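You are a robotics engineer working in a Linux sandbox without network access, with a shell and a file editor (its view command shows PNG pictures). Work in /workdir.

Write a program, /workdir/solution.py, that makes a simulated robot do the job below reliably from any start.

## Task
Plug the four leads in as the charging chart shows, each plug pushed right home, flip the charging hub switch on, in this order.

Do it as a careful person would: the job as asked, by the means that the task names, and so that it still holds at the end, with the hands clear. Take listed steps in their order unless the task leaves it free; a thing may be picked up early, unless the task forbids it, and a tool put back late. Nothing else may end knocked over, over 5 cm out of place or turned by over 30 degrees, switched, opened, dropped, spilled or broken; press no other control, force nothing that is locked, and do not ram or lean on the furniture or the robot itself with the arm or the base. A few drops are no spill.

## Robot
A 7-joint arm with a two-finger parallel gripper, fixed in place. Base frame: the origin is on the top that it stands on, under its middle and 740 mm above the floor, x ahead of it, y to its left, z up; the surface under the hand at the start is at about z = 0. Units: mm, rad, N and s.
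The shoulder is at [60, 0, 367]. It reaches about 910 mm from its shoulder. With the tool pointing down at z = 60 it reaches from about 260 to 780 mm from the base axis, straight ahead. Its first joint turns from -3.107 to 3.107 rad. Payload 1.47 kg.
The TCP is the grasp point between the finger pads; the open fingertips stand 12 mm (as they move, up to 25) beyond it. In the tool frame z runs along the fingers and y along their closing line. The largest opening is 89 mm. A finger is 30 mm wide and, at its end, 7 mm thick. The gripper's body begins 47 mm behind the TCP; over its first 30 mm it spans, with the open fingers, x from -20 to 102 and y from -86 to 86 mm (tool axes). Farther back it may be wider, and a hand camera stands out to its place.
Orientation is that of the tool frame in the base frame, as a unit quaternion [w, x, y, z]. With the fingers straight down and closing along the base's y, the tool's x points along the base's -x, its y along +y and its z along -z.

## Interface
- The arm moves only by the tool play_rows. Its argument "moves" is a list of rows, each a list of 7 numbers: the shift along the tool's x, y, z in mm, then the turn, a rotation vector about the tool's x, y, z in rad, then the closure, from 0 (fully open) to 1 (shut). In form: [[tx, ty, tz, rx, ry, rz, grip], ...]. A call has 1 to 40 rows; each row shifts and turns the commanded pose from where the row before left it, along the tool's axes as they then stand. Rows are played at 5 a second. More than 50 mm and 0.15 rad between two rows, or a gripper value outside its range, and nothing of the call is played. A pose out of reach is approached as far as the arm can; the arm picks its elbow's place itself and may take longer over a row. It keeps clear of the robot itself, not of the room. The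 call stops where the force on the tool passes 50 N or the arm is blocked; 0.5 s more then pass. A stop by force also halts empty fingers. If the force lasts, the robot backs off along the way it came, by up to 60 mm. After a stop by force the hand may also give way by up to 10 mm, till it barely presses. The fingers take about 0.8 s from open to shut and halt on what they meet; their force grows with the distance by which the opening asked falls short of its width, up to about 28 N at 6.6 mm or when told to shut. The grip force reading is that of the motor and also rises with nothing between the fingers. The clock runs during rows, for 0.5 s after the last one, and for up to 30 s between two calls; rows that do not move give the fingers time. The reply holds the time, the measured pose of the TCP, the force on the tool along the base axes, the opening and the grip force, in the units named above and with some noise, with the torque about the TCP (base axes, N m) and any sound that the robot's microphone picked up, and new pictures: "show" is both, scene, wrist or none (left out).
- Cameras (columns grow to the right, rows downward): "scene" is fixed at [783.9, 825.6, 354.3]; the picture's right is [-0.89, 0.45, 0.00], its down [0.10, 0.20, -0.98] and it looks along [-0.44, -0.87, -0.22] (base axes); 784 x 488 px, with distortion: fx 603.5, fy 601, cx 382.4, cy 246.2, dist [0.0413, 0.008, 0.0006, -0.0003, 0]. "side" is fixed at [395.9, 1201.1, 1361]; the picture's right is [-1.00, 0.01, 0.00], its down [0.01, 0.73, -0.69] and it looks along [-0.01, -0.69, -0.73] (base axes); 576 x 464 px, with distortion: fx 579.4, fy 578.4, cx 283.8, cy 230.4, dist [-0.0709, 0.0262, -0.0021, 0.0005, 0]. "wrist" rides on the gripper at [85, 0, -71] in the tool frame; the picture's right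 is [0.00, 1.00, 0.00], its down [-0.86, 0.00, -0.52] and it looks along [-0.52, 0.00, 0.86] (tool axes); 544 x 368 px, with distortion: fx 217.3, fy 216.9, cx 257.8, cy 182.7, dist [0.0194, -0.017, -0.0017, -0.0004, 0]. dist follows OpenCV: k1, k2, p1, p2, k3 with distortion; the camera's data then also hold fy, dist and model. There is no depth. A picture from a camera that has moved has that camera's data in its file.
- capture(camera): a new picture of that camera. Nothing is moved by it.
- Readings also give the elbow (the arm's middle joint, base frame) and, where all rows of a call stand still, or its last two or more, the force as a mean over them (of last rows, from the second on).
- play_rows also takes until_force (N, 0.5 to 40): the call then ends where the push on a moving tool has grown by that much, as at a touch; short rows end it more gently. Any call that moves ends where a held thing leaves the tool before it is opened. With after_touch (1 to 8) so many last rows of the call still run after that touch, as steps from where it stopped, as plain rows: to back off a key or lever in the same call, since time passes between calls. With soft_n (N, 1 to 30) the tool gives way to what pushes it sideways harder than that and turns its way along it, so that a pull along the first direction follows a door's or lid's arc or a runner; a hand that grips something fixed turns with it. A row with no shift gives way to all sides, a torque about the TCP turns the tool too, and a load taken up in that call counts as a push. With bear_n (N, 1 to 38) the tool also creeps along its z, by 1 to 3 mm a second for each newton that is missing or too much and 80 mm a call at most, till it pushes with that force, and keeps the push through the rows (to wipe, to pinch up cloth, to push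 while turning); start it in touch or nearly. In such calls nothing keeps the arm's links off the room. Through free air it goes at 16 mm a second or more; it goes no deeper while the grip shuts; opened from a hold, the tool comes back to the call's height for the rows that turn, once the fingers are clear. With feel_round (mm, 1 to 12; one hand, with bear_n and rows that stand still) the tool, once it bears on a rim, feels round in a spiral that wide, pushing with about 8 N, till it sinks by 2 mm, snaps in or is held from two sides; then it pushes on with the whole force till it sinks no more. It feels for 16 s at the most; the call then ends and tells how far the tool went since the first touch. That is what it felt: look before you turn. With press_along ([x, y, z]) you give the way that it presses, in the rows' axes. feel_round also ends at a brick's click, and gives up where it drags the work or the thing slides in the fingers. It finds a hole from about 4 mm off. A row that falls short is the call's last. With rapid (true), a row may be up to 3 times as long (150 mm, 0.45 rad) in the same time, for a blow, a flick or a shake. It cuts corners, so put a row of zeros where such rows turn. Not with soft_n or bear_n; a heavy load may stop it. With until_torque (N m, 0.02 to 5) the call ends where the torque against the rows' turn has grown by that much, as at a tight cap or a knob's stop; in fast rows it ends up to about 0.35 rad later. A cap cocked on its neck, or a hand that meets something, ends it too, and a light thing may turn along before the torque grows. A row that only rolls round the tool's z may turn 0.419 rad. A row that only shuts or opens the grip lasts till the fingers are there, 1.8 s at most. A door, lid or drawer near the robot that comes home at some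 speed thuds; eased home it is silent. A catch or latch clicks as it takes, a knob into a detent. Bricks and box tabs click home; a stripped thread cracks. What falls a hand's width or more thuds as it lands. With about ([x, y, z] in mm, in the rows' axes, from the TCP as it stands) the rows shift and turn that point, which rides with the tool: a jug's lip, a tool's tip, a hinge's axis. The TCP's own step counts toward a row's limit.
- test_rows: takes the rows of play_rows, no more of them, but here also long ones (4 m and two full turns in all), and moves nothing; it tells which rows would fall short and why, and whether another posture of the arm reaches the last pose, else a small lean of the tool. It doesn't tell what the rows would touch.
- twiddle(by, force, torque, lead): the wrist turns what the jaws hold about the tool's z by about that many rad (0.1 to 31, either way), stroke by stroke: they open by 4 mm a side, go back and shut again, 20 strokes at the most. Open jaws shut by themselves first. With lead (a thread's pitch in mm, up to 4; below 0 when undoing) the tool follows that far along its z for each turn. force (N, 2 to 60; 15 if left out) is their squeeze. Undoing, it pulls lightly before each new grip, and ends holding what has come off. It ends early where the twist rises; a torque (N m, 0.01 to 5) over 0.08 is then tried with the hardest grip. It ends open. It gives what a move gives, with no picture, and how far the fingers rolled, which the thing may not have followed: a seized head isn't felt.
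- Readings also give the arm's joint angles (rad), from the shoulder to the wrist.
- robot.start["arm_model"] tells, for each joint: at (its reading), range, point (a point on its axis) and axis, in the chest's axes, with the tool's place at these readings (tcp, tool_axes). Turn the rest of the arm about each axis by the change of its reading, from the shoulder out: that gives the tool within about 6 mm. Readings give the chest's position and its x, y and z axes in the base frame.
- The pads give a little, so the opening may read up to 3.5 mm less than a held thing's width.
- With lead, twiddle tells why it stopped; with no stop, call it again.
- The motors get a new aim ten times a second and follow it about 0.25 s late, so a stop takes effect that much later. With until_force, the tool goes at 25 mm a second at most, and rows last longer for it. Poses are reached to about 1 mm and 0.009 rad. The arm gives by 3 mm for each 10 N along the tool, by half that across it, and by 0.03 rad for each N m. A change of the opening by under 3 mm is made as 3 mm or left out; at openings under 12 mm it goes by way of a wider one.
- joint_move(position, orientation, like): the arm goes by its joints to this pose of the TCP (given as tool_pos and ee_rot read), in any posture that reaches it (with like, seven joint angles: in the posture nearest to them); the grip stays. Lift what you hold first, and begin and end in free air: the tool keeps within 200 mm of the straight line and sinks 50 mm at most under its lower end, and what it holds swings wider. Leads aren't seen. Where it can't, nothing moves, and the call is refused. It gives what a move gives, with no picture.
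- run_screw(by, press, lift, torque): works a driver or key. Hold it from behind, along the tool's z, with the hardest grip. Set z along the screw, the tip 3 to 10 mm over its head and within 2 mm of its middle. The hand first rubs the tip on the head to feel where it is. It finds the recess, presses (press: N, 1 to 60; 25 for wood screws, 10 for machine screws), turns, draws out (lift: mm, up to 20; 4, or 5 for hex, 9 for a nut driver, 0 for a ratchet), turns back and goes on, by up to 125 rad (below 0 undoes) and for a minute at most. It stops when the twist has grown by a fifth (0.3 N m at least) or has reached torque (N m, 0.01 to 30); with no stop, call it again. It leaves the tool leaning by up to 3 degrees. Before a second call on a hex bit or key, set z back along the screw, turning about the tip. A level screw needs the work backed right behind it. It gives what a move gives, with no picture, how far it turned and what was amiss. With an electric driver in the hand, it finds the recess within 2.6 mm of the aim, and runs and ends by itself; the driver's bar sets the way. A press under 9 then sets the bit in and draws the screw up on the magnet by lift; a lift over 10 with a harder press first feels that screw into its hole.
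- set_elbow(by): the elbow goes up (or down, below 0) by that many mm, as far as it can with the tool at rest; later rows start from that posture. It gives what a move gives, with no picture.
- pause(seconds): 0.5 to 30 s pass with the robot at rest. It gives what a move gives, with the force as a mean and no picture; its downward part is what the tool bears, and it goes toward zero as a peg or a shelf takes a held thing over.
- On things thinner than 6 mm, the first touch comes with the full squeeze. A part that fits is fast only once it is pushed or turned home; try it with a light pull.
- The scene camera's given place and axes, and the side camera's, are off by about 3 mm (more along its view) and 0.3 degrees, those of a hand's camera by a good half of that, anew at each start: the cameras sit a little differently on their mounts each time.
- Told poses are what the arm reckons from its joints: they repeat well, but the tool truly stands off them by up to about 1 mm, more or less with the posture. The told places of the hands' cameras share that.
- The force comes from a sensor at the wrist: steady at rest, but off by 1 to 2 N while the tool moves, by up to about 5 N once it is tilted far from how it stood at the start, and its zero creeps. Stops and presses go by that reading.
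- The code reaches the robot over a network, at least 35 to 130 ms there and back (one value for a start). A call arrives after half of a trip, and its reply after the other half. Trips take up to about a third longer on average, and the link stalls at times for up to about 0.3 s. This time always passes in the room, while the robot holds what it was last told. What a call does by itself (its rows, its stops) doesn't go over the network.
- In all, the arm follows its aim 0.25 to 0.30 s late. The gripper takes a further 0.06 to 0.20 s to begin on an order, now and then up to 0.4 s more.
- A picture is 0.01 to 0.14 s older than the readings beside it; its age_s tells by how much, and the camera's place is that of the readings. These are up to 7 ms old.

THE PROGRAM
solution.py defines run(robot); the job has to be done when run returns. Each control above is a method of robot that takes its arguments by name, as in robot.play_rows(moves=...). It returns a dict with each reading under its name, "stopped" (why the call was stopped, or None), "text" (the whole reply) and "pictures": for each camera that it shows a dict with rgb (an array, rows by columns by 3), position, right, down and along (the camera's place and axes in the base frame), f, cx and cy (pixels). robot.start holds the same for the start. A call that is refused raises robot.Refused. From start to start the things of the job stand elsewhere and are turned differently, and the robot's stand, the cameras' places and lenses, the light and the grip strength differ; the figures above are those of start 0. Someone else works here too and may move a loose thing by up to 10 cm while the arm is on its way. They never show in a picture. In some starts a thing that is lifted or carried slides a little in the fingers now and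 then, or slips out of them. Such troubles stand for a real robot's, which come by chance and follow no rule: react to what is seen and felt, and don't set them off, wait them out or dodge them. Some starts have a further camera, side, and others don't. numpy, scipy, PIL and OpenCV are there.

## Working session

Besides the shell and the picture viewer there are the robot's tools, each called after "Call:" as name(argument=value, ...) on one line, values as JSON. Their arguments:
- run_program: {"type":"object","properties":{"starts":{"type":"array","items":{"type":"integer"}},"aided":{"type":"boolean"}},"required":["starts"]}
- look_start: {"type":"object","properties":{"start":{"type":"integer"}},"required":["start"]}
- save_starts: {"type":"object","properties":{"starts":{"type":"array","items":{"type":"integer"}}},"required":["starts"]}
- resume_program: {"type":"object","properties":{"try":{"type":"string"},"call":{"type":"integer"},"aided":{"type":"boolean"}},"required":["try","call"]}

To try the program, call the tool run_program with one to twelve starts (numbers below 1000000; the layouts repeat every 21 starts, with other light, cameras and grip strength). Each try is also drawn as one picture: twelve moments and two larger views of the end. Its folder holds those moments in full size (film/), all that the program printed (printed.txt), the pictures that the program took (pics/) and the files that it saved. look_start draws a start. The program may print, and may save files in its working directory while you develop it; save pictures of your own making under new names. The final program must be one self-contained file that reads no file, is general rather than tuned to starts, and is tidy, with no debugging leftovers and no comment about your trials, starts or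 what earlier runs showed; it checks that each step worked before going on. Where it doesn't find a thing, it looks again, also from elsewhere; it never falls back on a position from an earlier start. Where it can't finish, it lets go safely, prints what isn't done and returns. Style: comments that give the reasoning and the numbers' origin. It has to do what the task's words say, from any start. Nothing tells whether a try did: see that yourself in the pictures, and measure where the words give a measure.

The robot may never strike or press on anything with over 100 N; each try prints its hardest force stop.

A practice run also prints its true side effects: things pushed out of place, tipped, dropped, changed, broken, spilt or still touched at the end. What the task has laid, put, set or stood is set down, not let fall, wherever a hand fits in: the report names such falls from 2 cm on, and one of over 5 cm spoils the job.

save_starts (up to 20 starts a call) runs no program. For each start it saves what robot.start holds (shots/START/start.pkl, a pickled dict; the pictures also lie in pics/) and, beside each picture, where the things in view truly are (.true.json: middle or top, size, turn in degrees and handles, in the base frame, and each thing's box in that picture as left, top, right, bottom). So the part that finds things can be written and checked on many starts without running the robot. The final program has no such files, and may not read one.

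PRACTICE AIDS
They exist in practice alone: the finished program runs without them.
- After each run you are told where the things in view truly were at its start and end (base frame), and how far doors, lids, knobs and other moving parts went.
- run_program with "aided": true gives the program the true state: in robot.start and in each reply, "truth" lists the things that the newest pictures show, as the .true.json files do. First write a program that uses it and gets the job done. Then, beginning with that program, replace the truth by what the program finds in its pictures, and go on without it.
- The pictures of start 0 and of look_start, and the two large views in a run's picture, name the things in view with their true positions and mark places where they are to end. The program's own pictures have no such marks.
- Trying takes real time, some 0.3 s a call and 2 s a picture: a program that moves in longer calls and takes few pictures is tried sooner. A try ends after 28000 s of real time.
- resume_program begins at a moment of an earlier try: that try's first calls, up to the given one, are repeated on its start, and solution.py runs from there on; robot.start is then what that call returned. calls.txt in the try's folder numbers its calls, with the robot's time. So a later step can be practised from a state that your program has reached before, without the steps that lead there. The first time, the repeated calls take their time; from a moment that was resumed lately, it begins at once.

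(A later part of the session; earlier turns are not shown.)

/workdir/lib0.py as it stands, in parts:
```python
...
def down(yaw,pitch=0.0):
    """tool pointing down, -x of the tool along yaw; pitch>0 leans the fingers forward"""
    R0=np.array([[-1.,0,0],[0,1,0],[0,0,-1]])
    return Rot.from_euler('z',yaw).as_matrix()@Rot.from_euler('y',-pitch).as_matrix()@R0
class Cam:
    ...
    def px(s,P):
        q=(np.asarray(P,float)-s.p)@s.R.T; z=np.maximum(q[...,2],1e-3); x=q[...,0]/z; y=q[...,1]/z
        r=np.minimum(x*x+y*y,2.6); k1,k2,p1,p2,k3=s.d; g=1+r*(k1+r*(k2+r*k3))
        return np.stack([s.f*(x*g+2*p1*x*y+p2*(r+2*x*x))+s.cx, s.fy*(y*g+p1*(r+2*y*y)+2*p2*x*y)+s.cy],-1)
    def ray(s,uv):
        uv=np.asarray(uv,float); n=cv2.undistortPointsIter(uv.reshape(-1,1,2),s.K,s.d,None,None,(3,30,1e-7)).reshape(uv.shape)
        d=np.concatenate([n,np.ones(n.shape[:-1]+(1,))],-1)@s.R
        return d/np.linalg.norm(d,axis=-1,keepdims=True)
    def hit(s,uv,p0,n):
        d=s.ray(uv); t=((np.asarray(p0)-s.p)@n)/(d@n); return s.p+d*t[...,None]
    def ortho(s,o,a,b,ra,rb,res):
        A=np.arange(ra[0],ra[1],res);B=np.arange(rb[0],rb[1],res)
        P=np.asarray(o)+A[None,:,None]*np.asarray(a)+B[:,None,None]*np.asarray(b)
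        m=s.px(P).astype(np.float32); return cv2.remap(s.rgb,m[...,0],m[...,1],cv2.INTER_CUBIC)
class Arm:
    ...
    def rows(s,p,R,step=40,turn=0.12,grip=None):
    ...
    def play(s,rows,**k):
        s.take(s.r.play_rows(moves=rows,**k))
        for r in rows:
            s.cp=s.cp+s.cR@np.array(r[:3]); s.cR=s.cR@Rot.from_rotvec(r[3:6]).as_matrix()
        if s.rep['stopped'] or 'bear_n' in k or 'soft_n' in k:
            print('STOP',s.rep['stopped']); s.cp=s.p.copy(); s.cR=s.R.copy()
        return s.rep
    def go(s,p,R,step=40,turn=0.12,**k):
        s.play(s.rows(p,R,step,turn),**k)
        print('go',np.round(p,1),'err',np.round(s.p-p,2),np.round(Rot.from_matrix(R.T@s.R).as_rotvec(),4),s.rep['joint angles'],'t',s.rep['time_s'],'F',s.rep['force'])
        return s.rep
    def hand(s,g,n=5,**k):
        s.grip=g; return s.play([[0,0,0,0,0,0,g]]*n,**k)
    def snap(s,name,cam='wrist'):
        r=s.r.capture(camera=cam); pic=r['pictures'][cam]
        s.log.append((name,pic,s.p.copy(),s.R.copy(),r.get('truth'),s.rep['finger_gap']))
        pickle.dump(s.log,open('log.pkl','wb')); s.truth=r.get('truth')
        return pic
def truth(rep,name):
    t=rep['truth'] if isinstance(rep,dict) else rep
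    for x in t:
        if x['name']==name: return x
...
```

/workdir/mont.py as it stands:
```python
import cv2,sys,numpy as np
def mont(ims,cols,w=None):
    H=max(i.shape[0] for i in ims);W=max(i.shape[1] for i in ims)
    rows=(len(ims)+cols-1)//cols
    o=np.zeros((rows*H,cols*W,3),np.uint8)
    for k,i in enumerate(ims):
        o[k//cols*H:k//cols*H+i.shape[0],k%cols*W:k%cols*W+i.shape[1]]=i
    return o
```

View /workdir/v/a.png

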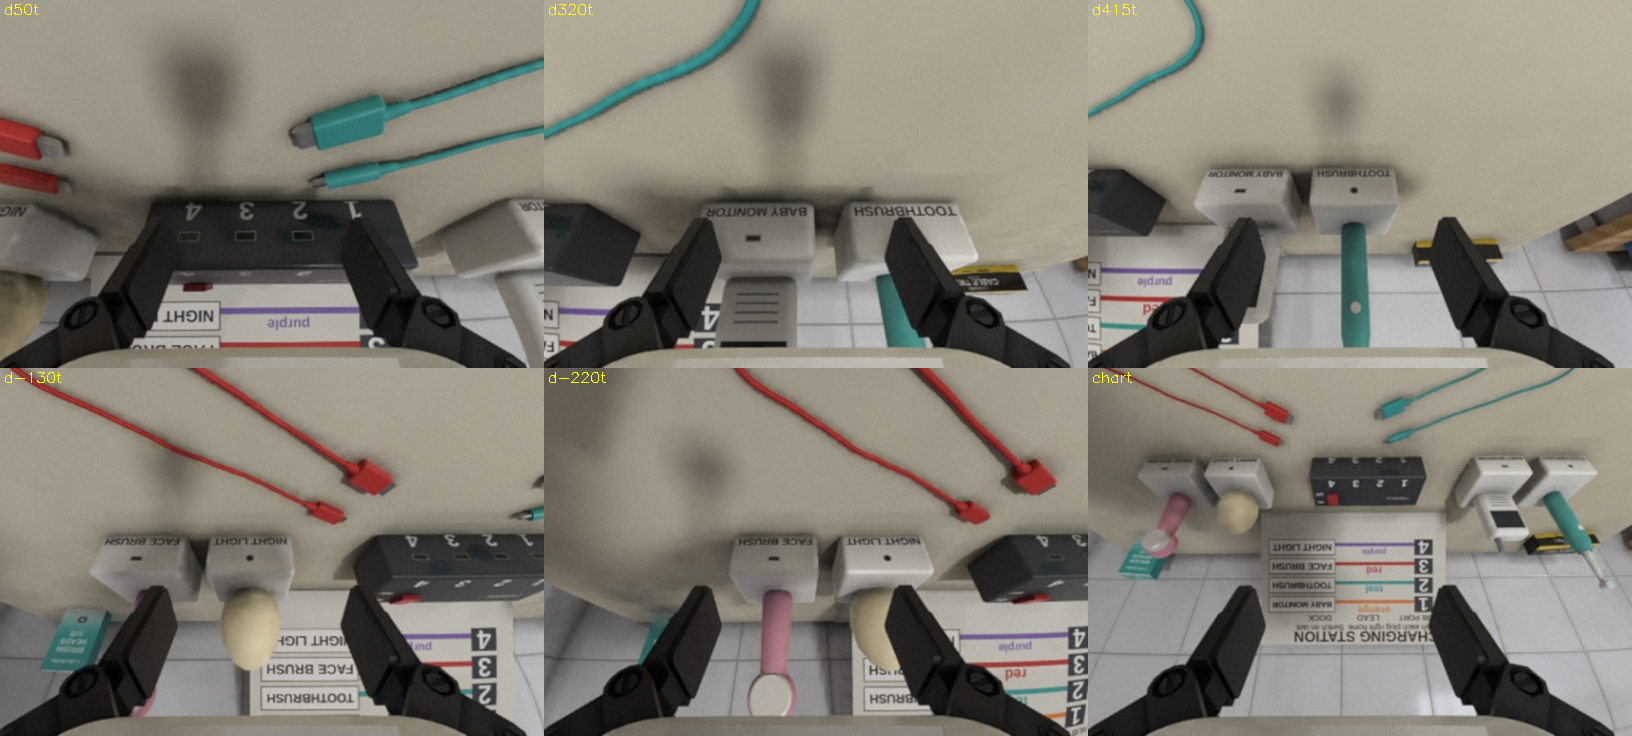

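View /workdir/v/b.png

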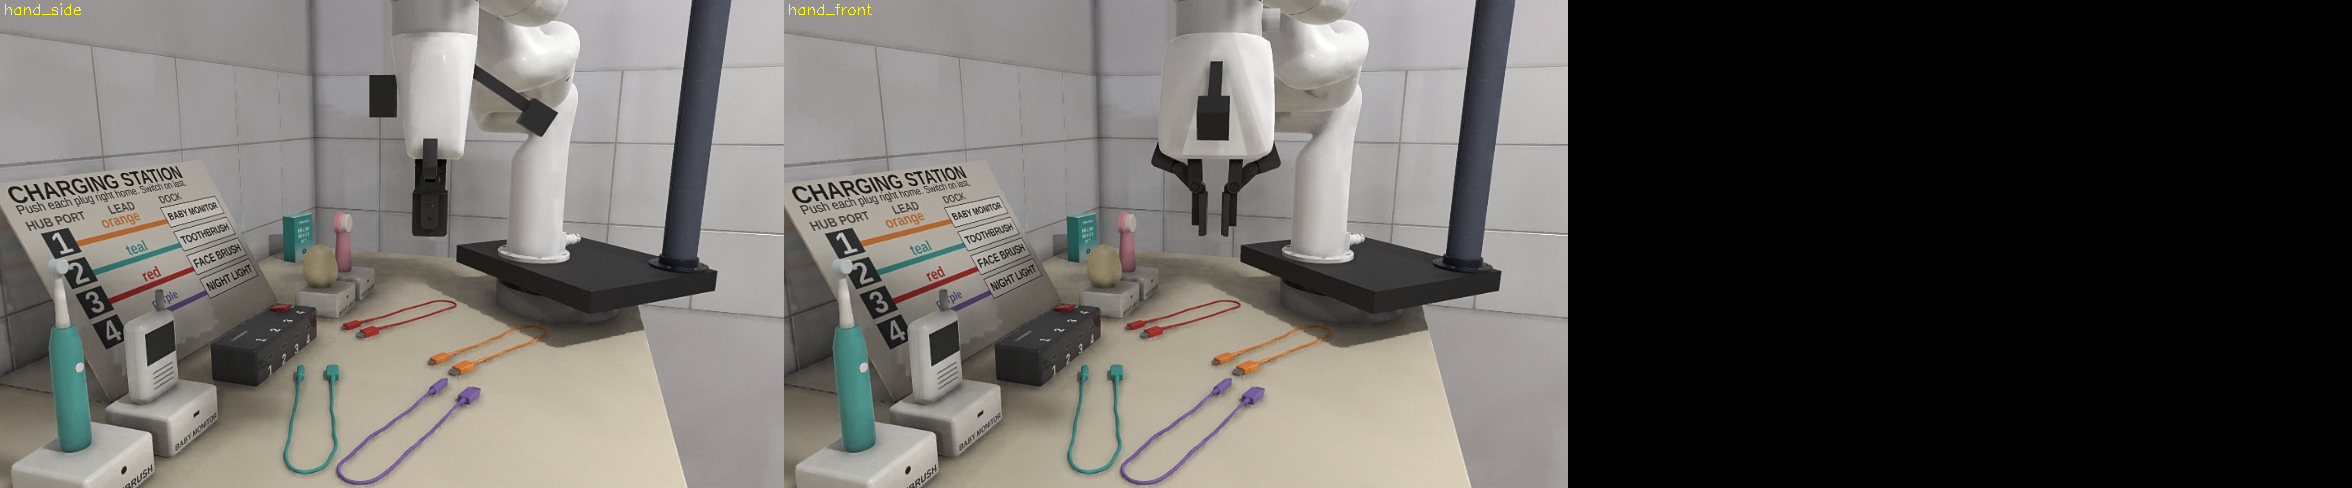

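```bash
cd /workdir; cat > m1.py <<'E'
from lib0 import *
from mont import mont
L={e[0]:e for e in pickle.load(open('runs/004_start0/log.pkl','rb'))}
L.update({'3'+e[0]:e for e in pickle.load(open('runs/003_start0/log.pkl','rb'))})
sw=np.array([522,-41,0.])
def blobs(c):
    g=cv2.cvtColor(c.rgb,cv2.COLOR_RGB2GRAY).astype(np.float32)
    return g
def cen(c,P):
    uv=c.px(P); g=cv2.cvtColor(c.rgb,cv2.COLOR_RGB2GRAY).astype(float)
    for it in range(4):
        x,y=np.round(uv).astype(int); w=g[y-6:y+7,x-10:x+11]
        m=np.clip(np.median(w)*0.8-w,0,None); yy,xx=np.mgrid[-6:7,-10:11]
        uv=np.array([x+(m*xx).sum()/m.sum(),y+(m*yy).sum()/m.sum()])
    return uv
def tri(obs):
    A=np.zeros((3,3));b=np.zeros(3)
    for c,uv in obs:
        d=c.ray(uv); M=np.eye(3)-np.outer(d,d); A+=M; b+=M@c.p
    P=np.linalg.solve(A,b); return P,[np.round(c.px(P)-uv,2) for c,uv in obs]
S={'baby':[('d320t',(209,238)),('d415t',(151,191)),('3d320lo',(209,307)),('3d220hi',(322,270)),('chart',(421,98))],
'tooth':[('d415t',(266,190)),('3d220hi',(434,270)),('3d220lo',(501,299)),('chart',(482,98))],
'night':[('d-130t',(249,190)),('d-220t',(343,190)),('3d-110lo',(183,302)),('3d-200lo',(308,300))],
'face':[('d-130t',(136,190)),('d-220t',(229,190)),('3d-110lo',(34,300))]}
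for k,v in S.items():
    obs=[]
    for n,uv in v:
        c=Cam(L[n][1]); P=c.p+c.ray(np.array(uv,float))*100; obs.append((c,cen(c,P)))
    P,r=tri(obs); print(k,((P-sw)@np.array([U,N,Z]).T).round(1),r)
for k,v in {'p4':[('d50t',(189,236.5)),('3hub_lo',(190,275)),('d-130t',(421,189))],'p3':[('d50t',(245.5,236)),('3hub_lo',(245.5,275)),('d-130t',(458,189))],'p2':[('d50t',(302.5,236)),('3hub_lo',(301,274.5)),('3d220lo',(17,305))]}.items():
    obs=[(Cam(L[n][1]),np.array(uv,float)) for n,uv in v]
    P,r=tri(obs); print(k,((P-sw)@np.array([U,N,Z]).T).round(1),r)
e=L['hand_side']; c=Cam(e[1]); R=e[3]
for nm,uv in dict(tipF=(412,236),tipR=(447,236),bodyF=(405,157),bodyR=(463,157),boxlow=(369,116),boxtop=(369,75),topF=(391,35),cam=(545,136),cam2=(557,114)).items():
    print(nm,((c.hit(np.array(uv,float),e[2],R[:,1])-e[2])@R).round(0))
e=L['hand_front']; c=Cam(e[1]); R=e[3]
for nm,uv in dict(tip=(1199,236),tipo=(1206,236),o2=(1192,222),kn=(1190,190),link=(1151,165),body=(1160,100)).items():
    print(nm,((c.hit(np.array(uv,float)-[784,0],e[2],R[:,0])-e[2])@R).round(0))
E
python3 m1.py
```

```text
baby [285.1  47.5  28.8] [array([-0.91, -0.71]), array([ 0.29, -0.67]), array([-0.28, -1.68]), array([-0.96, -0.13]), array([1.07, 1.38])]
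tooth [394.9  49.4  29.1] [array([-0.52, -0.9 ]), array([-1.29, -0.54]), array([-2.13, -0.87]), array([1.85, 1.01])]
night [-164.2   47.5   28.6] [array([0.39, 0.11]), array([0.14, 0.86]), array([-0.14, -0.85]), array([-0.51, -0.62])]
face [-274.6   46.9   28.7] [array([ 0.1 , -0.09]), array([-0.02,  0.75]), array([ 0.24, -0.95])]
p4 [ 1.2 48.1 28.9] [array([-0.2 ,  0.16]), array([ 0.33, -0.59]), array([-0.08,  0.31])]
p3 [40.8 44.9 27.2] [array([ 0.01, -0.46]), array([-0.1 , -0.05]), array([0.13, 0.35])]
p2 [74.7 74.5 44.2] [array([-0.15, 10.64]), array([-1.93, -6.28]), array([ 5.3, -3.9])]
tipF [-18.   0.  30.]
tipR [15.  0. 29.]
bodyF [-25.   0. -44.]
bodyR [ 27.  -0. -45.]
boxlow [-58.   0. -81.]
boxtop [ -58.   -0. -116.]
topF [ -39.    0. -150.]
cam [ 99.   0. -64.]
cam2 [108.   0. -83.]
tip [ 0. 15. 29.]
tipo [ 0.  9. 29.]
o2 [ 0. 22. 16.]
kn [  0.  24. -14.]
link [ -0.  61. -37.]
body [  0.  52. -95.]
```

```bash
cd /workdir; cat > m2.py <<'E'
from lib0 import *
S=lambda s:pickle.load(open(f'shots/{s}/start.pkl','rb'))
def tri(obs):
    A=np.zeros((3,3));b=np.zeros(3)
    for c,uv in obs:
        d=c.ray(np.array(uv,float)); M=np.eye(3)-np.outer(d,d); A+=M; b+=M@c.p
    P=np.linalg.solve(A,b); return P.round(0),[np.round(c.px(P)-uv,1) for c,uv in obs]
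c0=Cam(S(0)['pictures']['scene']);c1=Cam(S(1)['pictures']['scene']);c8=Cam(S(8)['pictures']['scene'])
print(tri([(c0,(457,243)),(c1,(510,203)),(c8,(523,202))]))
print(tri([(c0,(590,292)),(c1,(558,326)),(c8,(579,313))]))
print(tri([(c0,(590,312)),(c1,(561,342)),(c8,(580,331))]))
print(tri([(c0,(716,269)),(c1,(740,322)),(c8,(764,308))]))
print('pole',tri([(c0,(681,262)),(c1,(703,300)),(c8,(727,291))]))
# devices: in the plane through the dock centres
sw=np.array([522,-41,0.]);B=np.array([U,N,Z]).T
def st(c,uv,u): return ((c.hit(np.array(uv,float),sw+u*U,U)-sw)@B).round(0)
print('dock tooth front top corners',st(c0,(101,472),395+45),st(c0,(152,433),395-45), 'rear',st(c0,(12,463),395+45))
for nm,uv in dict(footF=(91,447),footR=(60,447),shF=(76,328),shR=(49,328),headF=(70,268),top=(57,257)).items(): print('tooth',nm,st(c0,uv,395))
for nm,uv in dict(F=(160,320),F2=(160,400),top=(160,290)).items(): print('baby',nm,st(c0,uv,285+28))
for nm,uv in dict(F=(338,265),R=(303,265),top=(320,244)).items(): print('egg',nm,st(c0,uv,-165))
for nm,uv in dict(F=(352,262),R=(337,262),headF=(353,222),top=(342,210)).items(): print('face',nm,st(c0,uv,-275))
for nm,uv in dict(Ft=(256,352),Fb=(256,385),Rt=(212,345)).items(): print('hub',nm,st(c0,uv,60+95))
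L={e[0]:e for e in pickle.load(open('runs/004_start0/log.pkl','rb'))}
c=Cam(L['chart'][1]); o1=c.ortho(sw+47.5*N,-U,-Z,(-460,340),(-70,10),.5)
c=Cam(L['d50t'][1]); o2=c.ortho(sw+47.5*N,-U,-Z,(-180,20),(-70,10),.25)
c=Cam(L['d320t'][1]); o3=c.ortho(sw+47.5*N,-U,-Z,(-400,-200),(-70,10),.25)
c=Cam(L['top'][1]); o4=c.ortho(sw+50*Z,-U,N,(-180,20),(-40,60),.25)
c=Cam(L['d-220t'][1]); o5=c.ortho(sw+47.5*N,-U,-Z,(120,320),(-70,30),.25)
cv2.imwrite('v/a.png',np.vstack([o1,np.hstack([o2,o3]),np.hstack([o4,o5])])[...,::-1])
E
python3 m2.py
```

```text
(array([ 134., -134.,  101.]), [array([ 0.8, -0.1]), array([ 2.6, -1.8]), array([-3.4,  1.8])])
(array([134., 204.,  97.]), [array([-1.8, -1.8]), array([ 4.2, -0.5]), array([-3.3,  2.7])])
(array([125., 205.,  62.]), [array([1.5, 0.2]), array([ 2. , -1.9]), array([-3.2,  1.3])])
(array([-155.,  199.,   94.]), [array([ 0.7, -0.5]), array([ 2.6, -2.2]), array([-3.5,  2.6])])
pole (array([-116.,  161.,  102.]), [array([-0.2, -0.5]), array([ 4.2, -0. ]), array([-4.3,  0.8])])
dock tooth front top corners [440.  65.  60.] [350.  41.  41.] rear [440. -30.  51.]
tooth footF [395.  11.  47.]
tooth footR [395. -26.  40.]
tooth shF [395.   8. 163.]
tooth shR [395. -22. 160.]
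tooth headF [395.   9. 219.]
tooth top [395.  -3. 228.]
baby F [313.  31. 145.]
baby F2 [313.  23.  56.]
baby top [313.  34. 177.]
egg F [-165.   28.   85.]
egg R [-165.  -41.   79.]
egg top [-165.   -6.  121.]
face F [-275.   12.   63.]
face R [-275.  -20.   60.]
face headF [-275.   15.  143.]
face top [-275.   -8.  165.]
hub Ft [155.  45.  49.]
hub Fb [155.  43.   3.]
hub Rt [155. -20.  51.]
```

View /workdir/v/a.png

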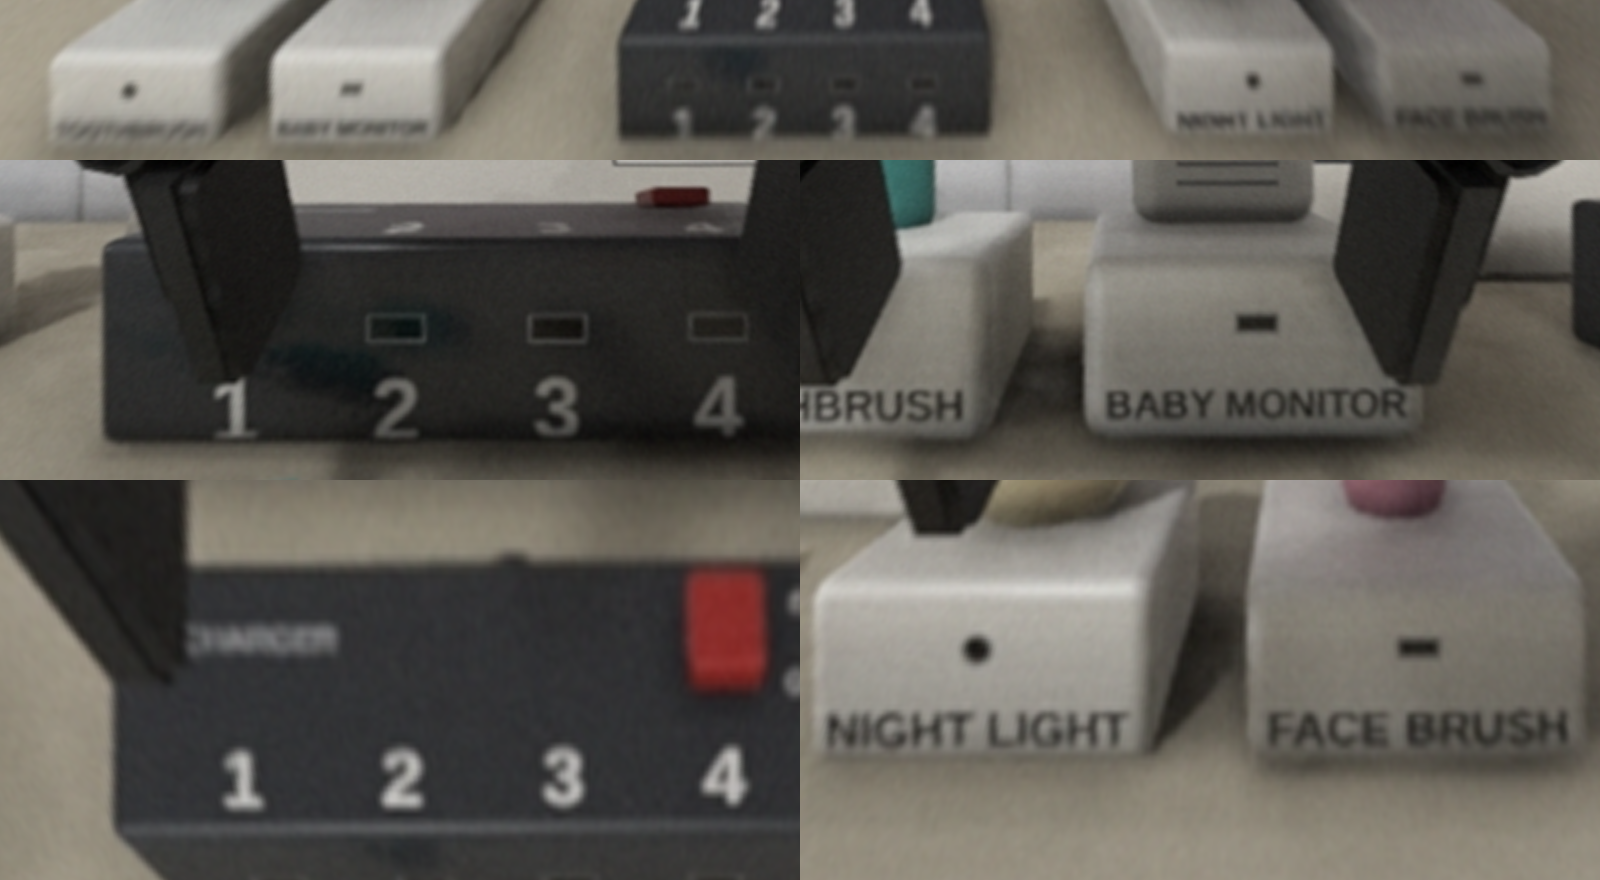

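```bash
cd /workdir; cat > kin.py <<'E'
from lib0 import *
from scipy.optimize import least_squares
class Kin:
    def __init__(s,start):
        m=start['arm_model']; s.at=np.array(m['at']); s.lim=np.array(m['range']); c=np.array(start['chest position'])
        s.pt=np.array(m['point'])+c; s.ax=np.array(m['axis']); s.ax/=np.linalg.norm(s.ax,axis=1)[:,None]
        s.tcp=np.array(m['tcp'])+c; s.R=np.array(m['tool_axes']).T
    def fk(s,q):
        R=np.eye(3);t=np.zeros(3);P=[];A=[]
        Rs=Rot.from_rotvec(s.ax*(q-s.at)[:,None]).as_matrix()
        for i in range(7):
            P.append(R@s.pt[i]+t);A.append(R@s.ax[i])
            t=t+R@(s.pt[i]-Rs[i]@s.pt[i]); R=R@Rs[i]
        return R@s.tcp+t,R@s.R,np.array(P),np.array(A)
    def ik(s,p,R,q0,it=150,m=0.03):
        q=np.array(q0,float); lo=s.lim[:,0]+m; hi=s.lim[:,1]-m; lo[3]=max(lo[3],0.45)
        for k in range(it):
            pp,RR,P,A=s.fk(q); e=np.r_[p-pp,200*Rot.from_matrix(R@RR.T).as_rotvec()]
            if np.abs(e).max()<.05: break
            J=np.vstack([np.cross(A,pp-P).T,200*A.T]); free=np.ones(7,bool)
            for _ in range(3):
                Jf=J*free; dq=Jf.T@np.linalg.solve(Jf@Jf.T+100*np.eye(6),e)
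                bad=((q<=lo)&(dq<0))|((q>=hi)&(dq>0))
                if not bad.any(): break
                free&=~bad
            dq*=min(1,.25/max(1e-9,np.abs(dq).max())); q=np.clip(q+dq,lo,hi)
        return q,np.abs(e).max()
E
cat > m3.py <<'E'
from kin import *
import json
S=lambda s:pickle.load(open(f'shots/{s}/start.pkl','rb'))
k=Kin(S(0))
p,R,P,A=k.fk(np.array([0.659,1.14,-0.464,1.164,0.524,0.946,-2.222]));print(p)
for j4 in (0,.2,.3,.37,.45,.6,1,2.9,3.0,3.1,3.159):
    p,R,P,A=k.fk(np.array([0,0,0,j4,0,0,0.])); print(j4,np.linalg.norm(P[4]-P[0]).round(1),end='; ')
print()
sws=set()
for s in range(21):
    for t in json.load(open(f'shots/{s}/pics/000_side.true.json'))['things']+json.load(open(f'shots/{s}/pics/000_scene.true.json'))['things']:
        if 'switch' in t['name']: sws.add(tuple(t['centre'][:2]))
Y=-np.pi/4
def pose(sock,back,pitch,roll):
    R=Rot.from_rotvec(-N*roll).as_matrix()@down(Y,pitch)
    return sock+N*(20+back)-R[:,2]*22,R
for sw in sorted(sws):
    sw=np.array([*sw,0]); out=f'{sw[:2]}'
    for nm,u in (('tooth',395),('baby',285),('face',-275),('night',-165)):
        sock=sw+u*U+47.5*N+28.5*Z; az=np.arctan2(sock[1],sock[0]-60); ok=[]
        for pitch,roll in ([(10,r) for r in (0,10,20,30,40,50)] if nm=='tooth' else [(p,0) for p in (0,10,20,30)]):
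            good=True
            for back in (0,30):
                p,R=pose(sock,back,np.radians(pitch),np.radians(roll))
                q,e=k.ik(p,R,[az+.2,.5,-.3,2.2,.3,.6,-2.3]); good&=e<.2
            if good: ok.append(roll if nm=='tooth' else pitch)
        out+=f' {nm}{ok}'
    print(out,q.round(2))
print(pose(np.zeros(3),0,0,.5)[1][:,2])
E
python3 m3.py
```

```text
[687.09007393 246.0260271   56.10884018]
0 636.1; 0.2 645.7; 0.3 648.1; 0.37 648.8; 0.45 648.7; 0.6 645.7; 1 620.1; 2.9 210.7; 3.0 181.0; 3.1 151.3; 3.159 134.0; 
[487.  -6.] tooth[0, 10, 20, 30, 40, 50] baby[0, 10, 20, 30] face[0] night[0, 10, 20, 30] [ 0.84  0.75 -0.35  3.12  0.37 -0.84 -2.04]
[487.  65.] tooth[10, 20, 30, 40, 50] baby[0, 10, 20, 30] face[] night[0, 10, 20, 30] [ 1.5   0.65 -0.56  3.08  0.44 -0.43 -1.74]
[487. 136.] tooth[20, 30, 40, 50] baby[0, 10, 20, 30] face[10, 20, 30] night[0, 10, 20, 30] [ 1.93  0.64 -0.81  2.97  0.31 -0.1  -1.48]
[ 522. -112.] tooth[0, 10, 20, 30, 40, 50] baby[0, 10, 20, 30] face[0, 10, 20, 30] night[0, 10, 20, 30] [ 0.06  0.71 -0.34  2.98  0.1  -0.96 -2.58]
[522. -41.] tooth[10, 20, 30, 40, 50] baby[0, 10, 20, 30] face[0, 10, 20, 30] night[0, 10, 20, 30] [ 0.6   0.72 -0.42  3.04  0.25 -0.84 -2.24]
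[522.  30.] tooth[20, 30, 40, 50] baby[0, 10, 20, 30] face[0, 30] night[0, 10, 20, 30] [ 1.17  0.68 -0.56  3.03  0.35 -0.56 -1.93]
[522. 100.] tooth[30, 40, 50] baby[0, 10, 20, 30] face[0, 10, 20, 30] night[0, 10, 20, 30] [ 1.64  0.67 -0.75  2.96  0.31 -0.25 -1.67]
[557. -76.] tooth[10, 20, 30, 40, 50] baby[0, 10, 20, 30] face[0, 10, 20, 30] night[0, 10, 20, 30] [ 0.41  0.69 -0.45  2.94  0.17 -0.78 -2.39]
[557.  -6.] tooth[20, 30, 40, 50] baby[0, 10, 20, 30] face[0, 10, 20, 30] night[0, 10, 20, 30] [ 0.9   0.69 -0.57  2.96  0.26 -0.61 -2.11]
[557.  65.] tooth[30, 40, 50] baby[10, 20, 30] face[0, 10, 20, 30] night[0, 10, 20, 30] [ 1.36  0.69 -0.72  2.92  0.27 -0.35 -1.84]
[593. -41.] tooth[30, 40, 50] baby[0, 10, 20, 30] face[0, 10, 20, 30] night[0, 10, 20, 30] [ 0.69  0.69 -0.58  2.86  0.18 -0.6  -2.24]
[ 0.33900646  0.33900646 -0.87758147]
```

```bash
cd /workdir; cat > m4.py <<'E'
from lib0 import *
from mont import mont
L={e[0]:e for e in pickle.load(open('runs/003_start0/log.pkl','rb'))}
T=L['hub_hi'][4]
import json
T=json.load(open('shots/0/pics/000_scene.true.json'))['things']
ims=[]
for pic,name,z in (('ow_front','orange wide plug',5),('ow_front','orange wide plug',10),('ow_front','orange narrow plug',4.5),('ow_front','orange narrow plug',9),('pw_lo2','purple wide plug',5),('pw_lo2','purple round plug',5.5),('shut','purple round plug',5.5),('shut','orange narrow plug',4.5)):
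    t=truth(T,name); y=np.radians(t['yaw']+90); D=np.array([np.cos(y),np.sin(y),0]); c=Cam(L[pic][1])
    o=np.array(t['centre']);o[2]=z
    im=c.ortho(o,D,np.cross(D,Z),(-35,35),(-15,15),.1)[...,::-1].copy()
    for x in range(0,700,50): cv2.line(im,(x,0),(x,20 if x%100==50 else 10),(0,0,0)); 
    for x in range(0,300,50): cv2.line(im,(0,x),(10,x),(0,0,0)); 
    print(name,((c.p-o)@np.array([D,np.cross(D,Z),Z]).T).round(0))
    ims.append(im)
cv2.imwrite('v/a.png',mont(ims,2))
E
python3 m4.py
```

```text
orange wide plug [55. -0. 94.]
orange wide plug [55. -0. 89.]
orange narrow plug [ 57. -44.  95.]
orange narrow plug [ 57. -44.  90.]
purple wide plug [-25.  -1.  96.]
purple round plug [-25.  44.  95.]
purple round plug [-10. -19. 169.]
orange narrow plug [ 86. -44. 170.]
```

View /workdir/v/a.png

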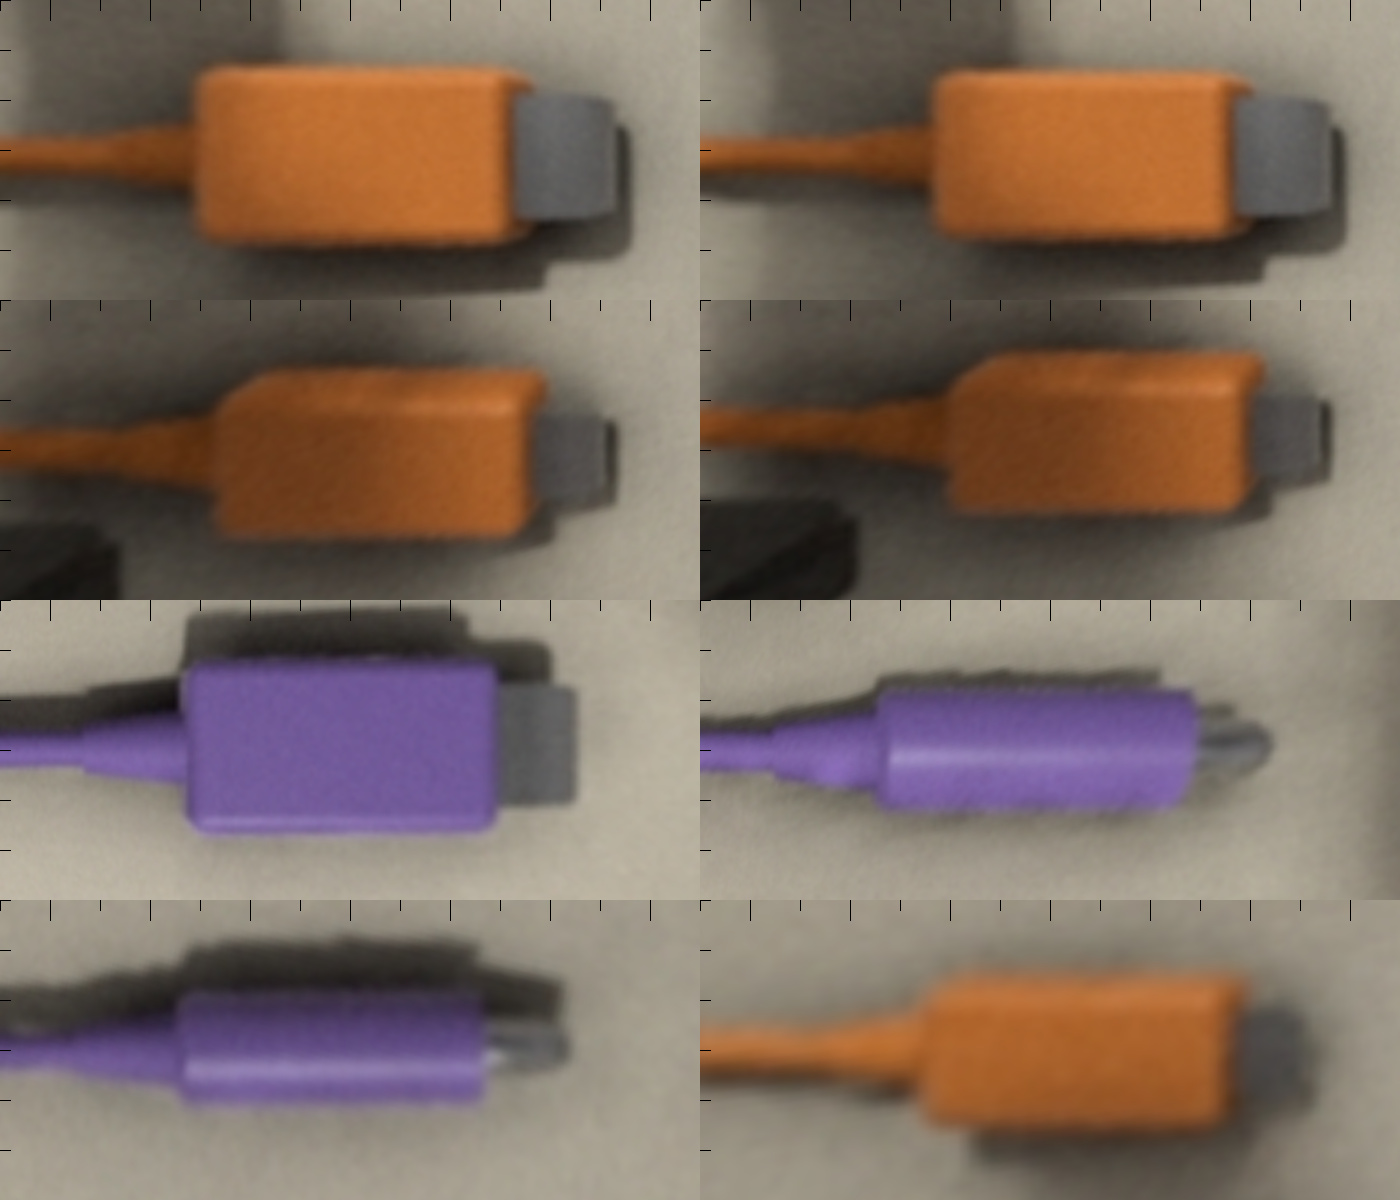

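```bash
cd /workdir; cat > t3.py <<'E'
B=np.array([U,N,Z]).T
FRONT={'wide':15.5,'narrow':17,'round':15};TIP={'wide':9,'narrow':6.5,'round':10};W={'wide':17,'narrow':14,'round':11}
def pick(a,name,yawhint,pitch=.2,back=21):
    a.snap('pre'); t=truth(a.truth,name); kind=name.split()[1]; print(t)
    y=np.radians(t['yaw']+90); D=np.array([np.cos(y),np.sin(y),0])
    front=np.array(t['centre'])+FRONT[kind]*D; front[2]=t['size'][1]/2
    R=down(y,pitch); pad=front-back*D; pad[2]=0
    p=pad-25.5*R[:,2]+Z*(15*np.sin(pitch)+0.8)
    a.grip=1-(W[kind]+12)/89
    a.go(p+60*Z,R); a.snap('above'); a.go(p+6*Z,R); a.snap('down0')
    a.go(p-3*Z,R,step=1,until_force=3); print('touch',a.p-p)
    a.go(a.p+.8*Z,R); a.hand(1.0,3); print(a.rep['text'][:250]); a.snap('grip'); print(truth(a.truth,name))
    off=a.R.T@(front-a.p); rel=down(y).T@a.R
    a.go(a.cp+50*Z,R); a.snap('lift'); print(truth(a.truth,name))
    return off,rel
def run(robot):
    a=Arm(robot)
    sw=np.array(truth(robot.start,'charging hub switch')['centre']); sw[2]=0
    Y=-np.pi/4
    a.go(sw+50*U+150*N+200*Z,down(Y))
    name='teal wide plug'
    off,rel=pick(a,name,0)
    R=down(Y)@rel; sock=sw+80*U+47.5*N+28.5*Z
    def st(tag):
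        f=np.array(a.rep['force'])@B; print(tag,'front',((a.p+a.R@off-sock)@B).round(2),'cmd',((a.cp+a.cR@off-sock)@B).round(2),'F',f.round(1),'T',(np.array(a.rep['wrist_torque'])@B).round(2),a.rep['finger_gap'],a.rep['text'].split('\n')[-1] if 'chest' not in a.rep['text'].split('\n')[-1] else '')
    a.go(sock+40*N+30*Z-R@off,R); a.go(sock+20*N-R@off,R); a.snap('front'); print(truth(a.truth,name))
    for du,dz in ((3,0),(0,3),(2,0),(0,2),(0,-2),(1,0),(0,0)):
        print('OFFSET',du,dz)
        a.go(sock+13*N+du*U+dz*Z-R@off,R)
        for k in range(24):
            a.play(a.rows(a.cp-1*N,a.cR)); st(k)
            if a.rep['force']@N>(14 if du or dz else 36): break
        a.snap(f'in{du}{dz}'); print(truth(a.truth,name))
        if du or dz: a.go(sock+13*N+du*U+dz*Z-R@off,R,step=2); st('back')
    a.hand(1-27/89); a.snap('rel'); print(truth(a.truth,name))
    a.go(a.cp+60*Z,a.cR); a.snap('end'); a.snap('ends','scene')
E
cat lib0.py t3.py > solution.py
```

```text
(no output)
```

Call:
run_program(starts=[0], aided=true)

```text
start 0: the program ran to its end; ended at 150 s after 175 calls; force stops 0; side effects: none; picture: runs/005_start0/film.png
truly, at the start (base frame, mm): teal lead middle [567.0, 221.0, 2.0]; teal wide plug middle [497.0, 111.0, 5.0], turned 157.0 degrees; teal round plug middle [538.0, 94.0, 6.0], turned 157.0 degrees; orange lead middle [209.0, 119.0, 2.0]; orange wide plug middle [327.0, 176.0, 5.0], turned -74.0 degrees; orange narrow plug middle [338.0, 133.0, 5.0], turned -74.0 degrees; purple lead middle [492.0, 293.0, 2.0]; purple wide plug middle [369.0, 250.0, 5.0], turned 119.0 degrees; purple round plug middle [390.0, 211.0, 6.0], turned 119.0 degrees; red lead middle [267.0, -65.0, 2.0]; red wide plug middle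 [384.0, -8.0, 5.0], turned -74.0 degrees; red narrow plug middle [395.0, -51.0, 5.0], turned -74.0 degrees; charging hub switch middle [522.0, -41.0, 56.0], turned to -0.0 degrees (shut 0.0, open 20.0)
truly, at the end (base frame, mm): teal lead middle [480.0, 183.0, 11.0]; teal wide plug middle [535.0, 59.0, 30.0], turned -135.0 degrees; teal round plug middle [539.0, 87.0, 6.0], turned -175.0 degrees; orange lead middle [209.0, 119.0, 2.0]; orange wide plug middle [327.0, 176.0, 5.0], turned -74.0 degrees; orange narrow plug middle [338.0, 133.0, 5.0], turned -74.0 degrees; purple lead middle [492.0, 293.0, 2.0]; purple wide plug middle [369.0, 250.0, 5.0], turned 119.0 degrees; purple round plug middle [390.0, 211.0, 6.0], turned 119.0 degrees; red lead middle [267.0, -65.0, 2.0]; red wide plug middle [384.0, -8.0, 5.0], turned -74.0 degrees; red narrow plug middle [395.0, -51.0, 5.0], turned -74.0 degrees; charging hub switch middle [522.0, -41.0, 56.0], turned to -0.0 degrees (shut 0.0, open 20.0); charging chart middle [687.0, -150.0, 133.0], turned -136.0 degrees
truly, parts that move: charging hub switch turns from 0 (shut) to 20 (open) degrees: -0 at the start, -0 to -0 on the way, -0 at the end
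0.4  0.4 -0.2] T [-0.06  0.05 -0.01] 16.6 
2 front [-0.36  7.54  2.19] cmd [-0. 10. -0.] F [0.4 0.3 0.1] T [-0.05  0.05 -0.02] 16.6 
3 front [-0.38  7.6   2.19] cmd [-0.  9. -0.] F [0.4 0.4 0. ] T [-0.07  0.06 -0.02] 16.6 
4 front [-0.79  6.85  1.39] cmd [-0.  8. -0.] F [ 1.   1.  -2.4] T [0.07 0.01 0.02] 16.6 
5 front [-0.16  6.18  1.45] cmd [-0.  7. -0.] F [ 0.4  2.8 -2.1] T [ 0.11  0.06 -0.02] 16.6 
6 front [-0.03  6.12  1.45] cmd [-0.  6. -0.] F [ 0.8  4.  -1.9] T [ 0.13  0.05 -0.01] 16.6 
7 front [0.29 5.12 1.45] cmd [-0.  5. -0.] F [ 1.   4.1 -1.8] T [0.14 0.03 0.  ] 16.6 
8 front [0.41 4.79 1.43] cmd [-0.  4. -0.] F [ 1.6  5.5 -1.9] T [ 0.18 -0.01  0.03] 16.6 
9 front [0.41 4.65 1.53] cmd [-0.  3. -0.] F [ 1.6  5.9 -1.7] T [ 0.18 -0.01  0.03] 16.6 
10 front [0.54 4.13 1.48] cmd [-0.  2. -0.] F [ 0.8  7.9 -0.5] T [ 0.18 -0.01  0.01] 16.6 
11 front [0.75 3.21 1.38] cmd [-0.  1. -0.] F [ 0.4  8.1 -0.4] T [0.19 0.01 0.  ] 16.6 
12 front [0.65 2.97 1.33] cmd [-0.  0. -0.] F [ 1.3  9.3 -0.4] T [0.22 0.01 0.02] 16.6 
13 front [0.65 2.55 1.63] cmd [-0. -1. -0.] F [ 0.4 10.5  0.2] T [ 0.22 -0.01  0.01] 16.6 
14 front [0.63 2.59 1.68] cmd [-0. -2. -0.] F [ 0.4 11.   0.4] T [0.24 0.01 0.  ] 16.6 
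15 front [0.7  2.1  1.68] cmd [-0. -3. -0.] F [-0.4 12.2  1. ] T [ 0.23  0.04 -0.02] 16.6 
16 front [0.63 2.03 1.68] cmd [-0. -4. -0.] F [-0.7 12.9  1.3] T [ 0.24  0.03 -0.03] 16.6 
17 front [ 0.67 -1.62  1.53] cmd [-0. -5. -0.] F [ 1.   9.2 -0.7] T [0.2  0.01 0.01] 16.6 heard: snap
18 front [ 0.74 -2.26  1.53] cmd [-0. -6. -0.] F [ 0.4 10.5  0.2] T [ 0.23  0.04 -0.05] 16.6 
19 front [ 0.7  -2.28  1.55] cmd [-0. -7. -0.] F [ 0.1 11.5  0.6] T [ 0.23  0.04 -0.08] 16.6 
20 front [ 0.72 -2.21  1.48] cmd [-0. -8. -0.] F [-0.6 13.2  1.5] T [ 0.22  0.06 -0.12] 16.6 
21 front [ 0.79 -2.14  1.48] cmd [-0. -9. -0.] F [ 0.  15.1  1.9] T [ 0.22  0.08 -0.18] 16.6 
22 front [ 0.72 -2.12  1.45] cmd [ -0. -10.  -0.] F [-0.9 17.   2.6] T [ 0.2   0.07 -0.19] 16.6 
23 front [ 0.65 -2.09  1.42] cmd [ -0. -11.  -0.] F [-1.6 18.5  3.7] T [ 0.23  0.08 -0.21] 16.6 
{'name': 'teal wide plug', 'centre': [535.0, 59.0, 30.0], 'size': [17.0, 10.0, 49.0], 'yaw': -135.0, 'tilt': 89, 'foot_top_z': [25.0, 36.0]}
{'name': 'teal wide plug', 'centre': [535.0, 59.0, 30.0], 'size': [17.0, 10.0, 49.0], 'yaw': -135.0, 'tilt': 89, 'foot_top_z': [25.0, 36.0]}
go [534.2  59.5 112.8] err [ 1.37 -2.1   2.7 ] [ 0.0007 -0.0062  0.0028] [0.536, 0.387, -0.365, 2.318, -0.106, 0.353, -2.051] t 150.3 F [0.2, 0.1, 0.1]
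```

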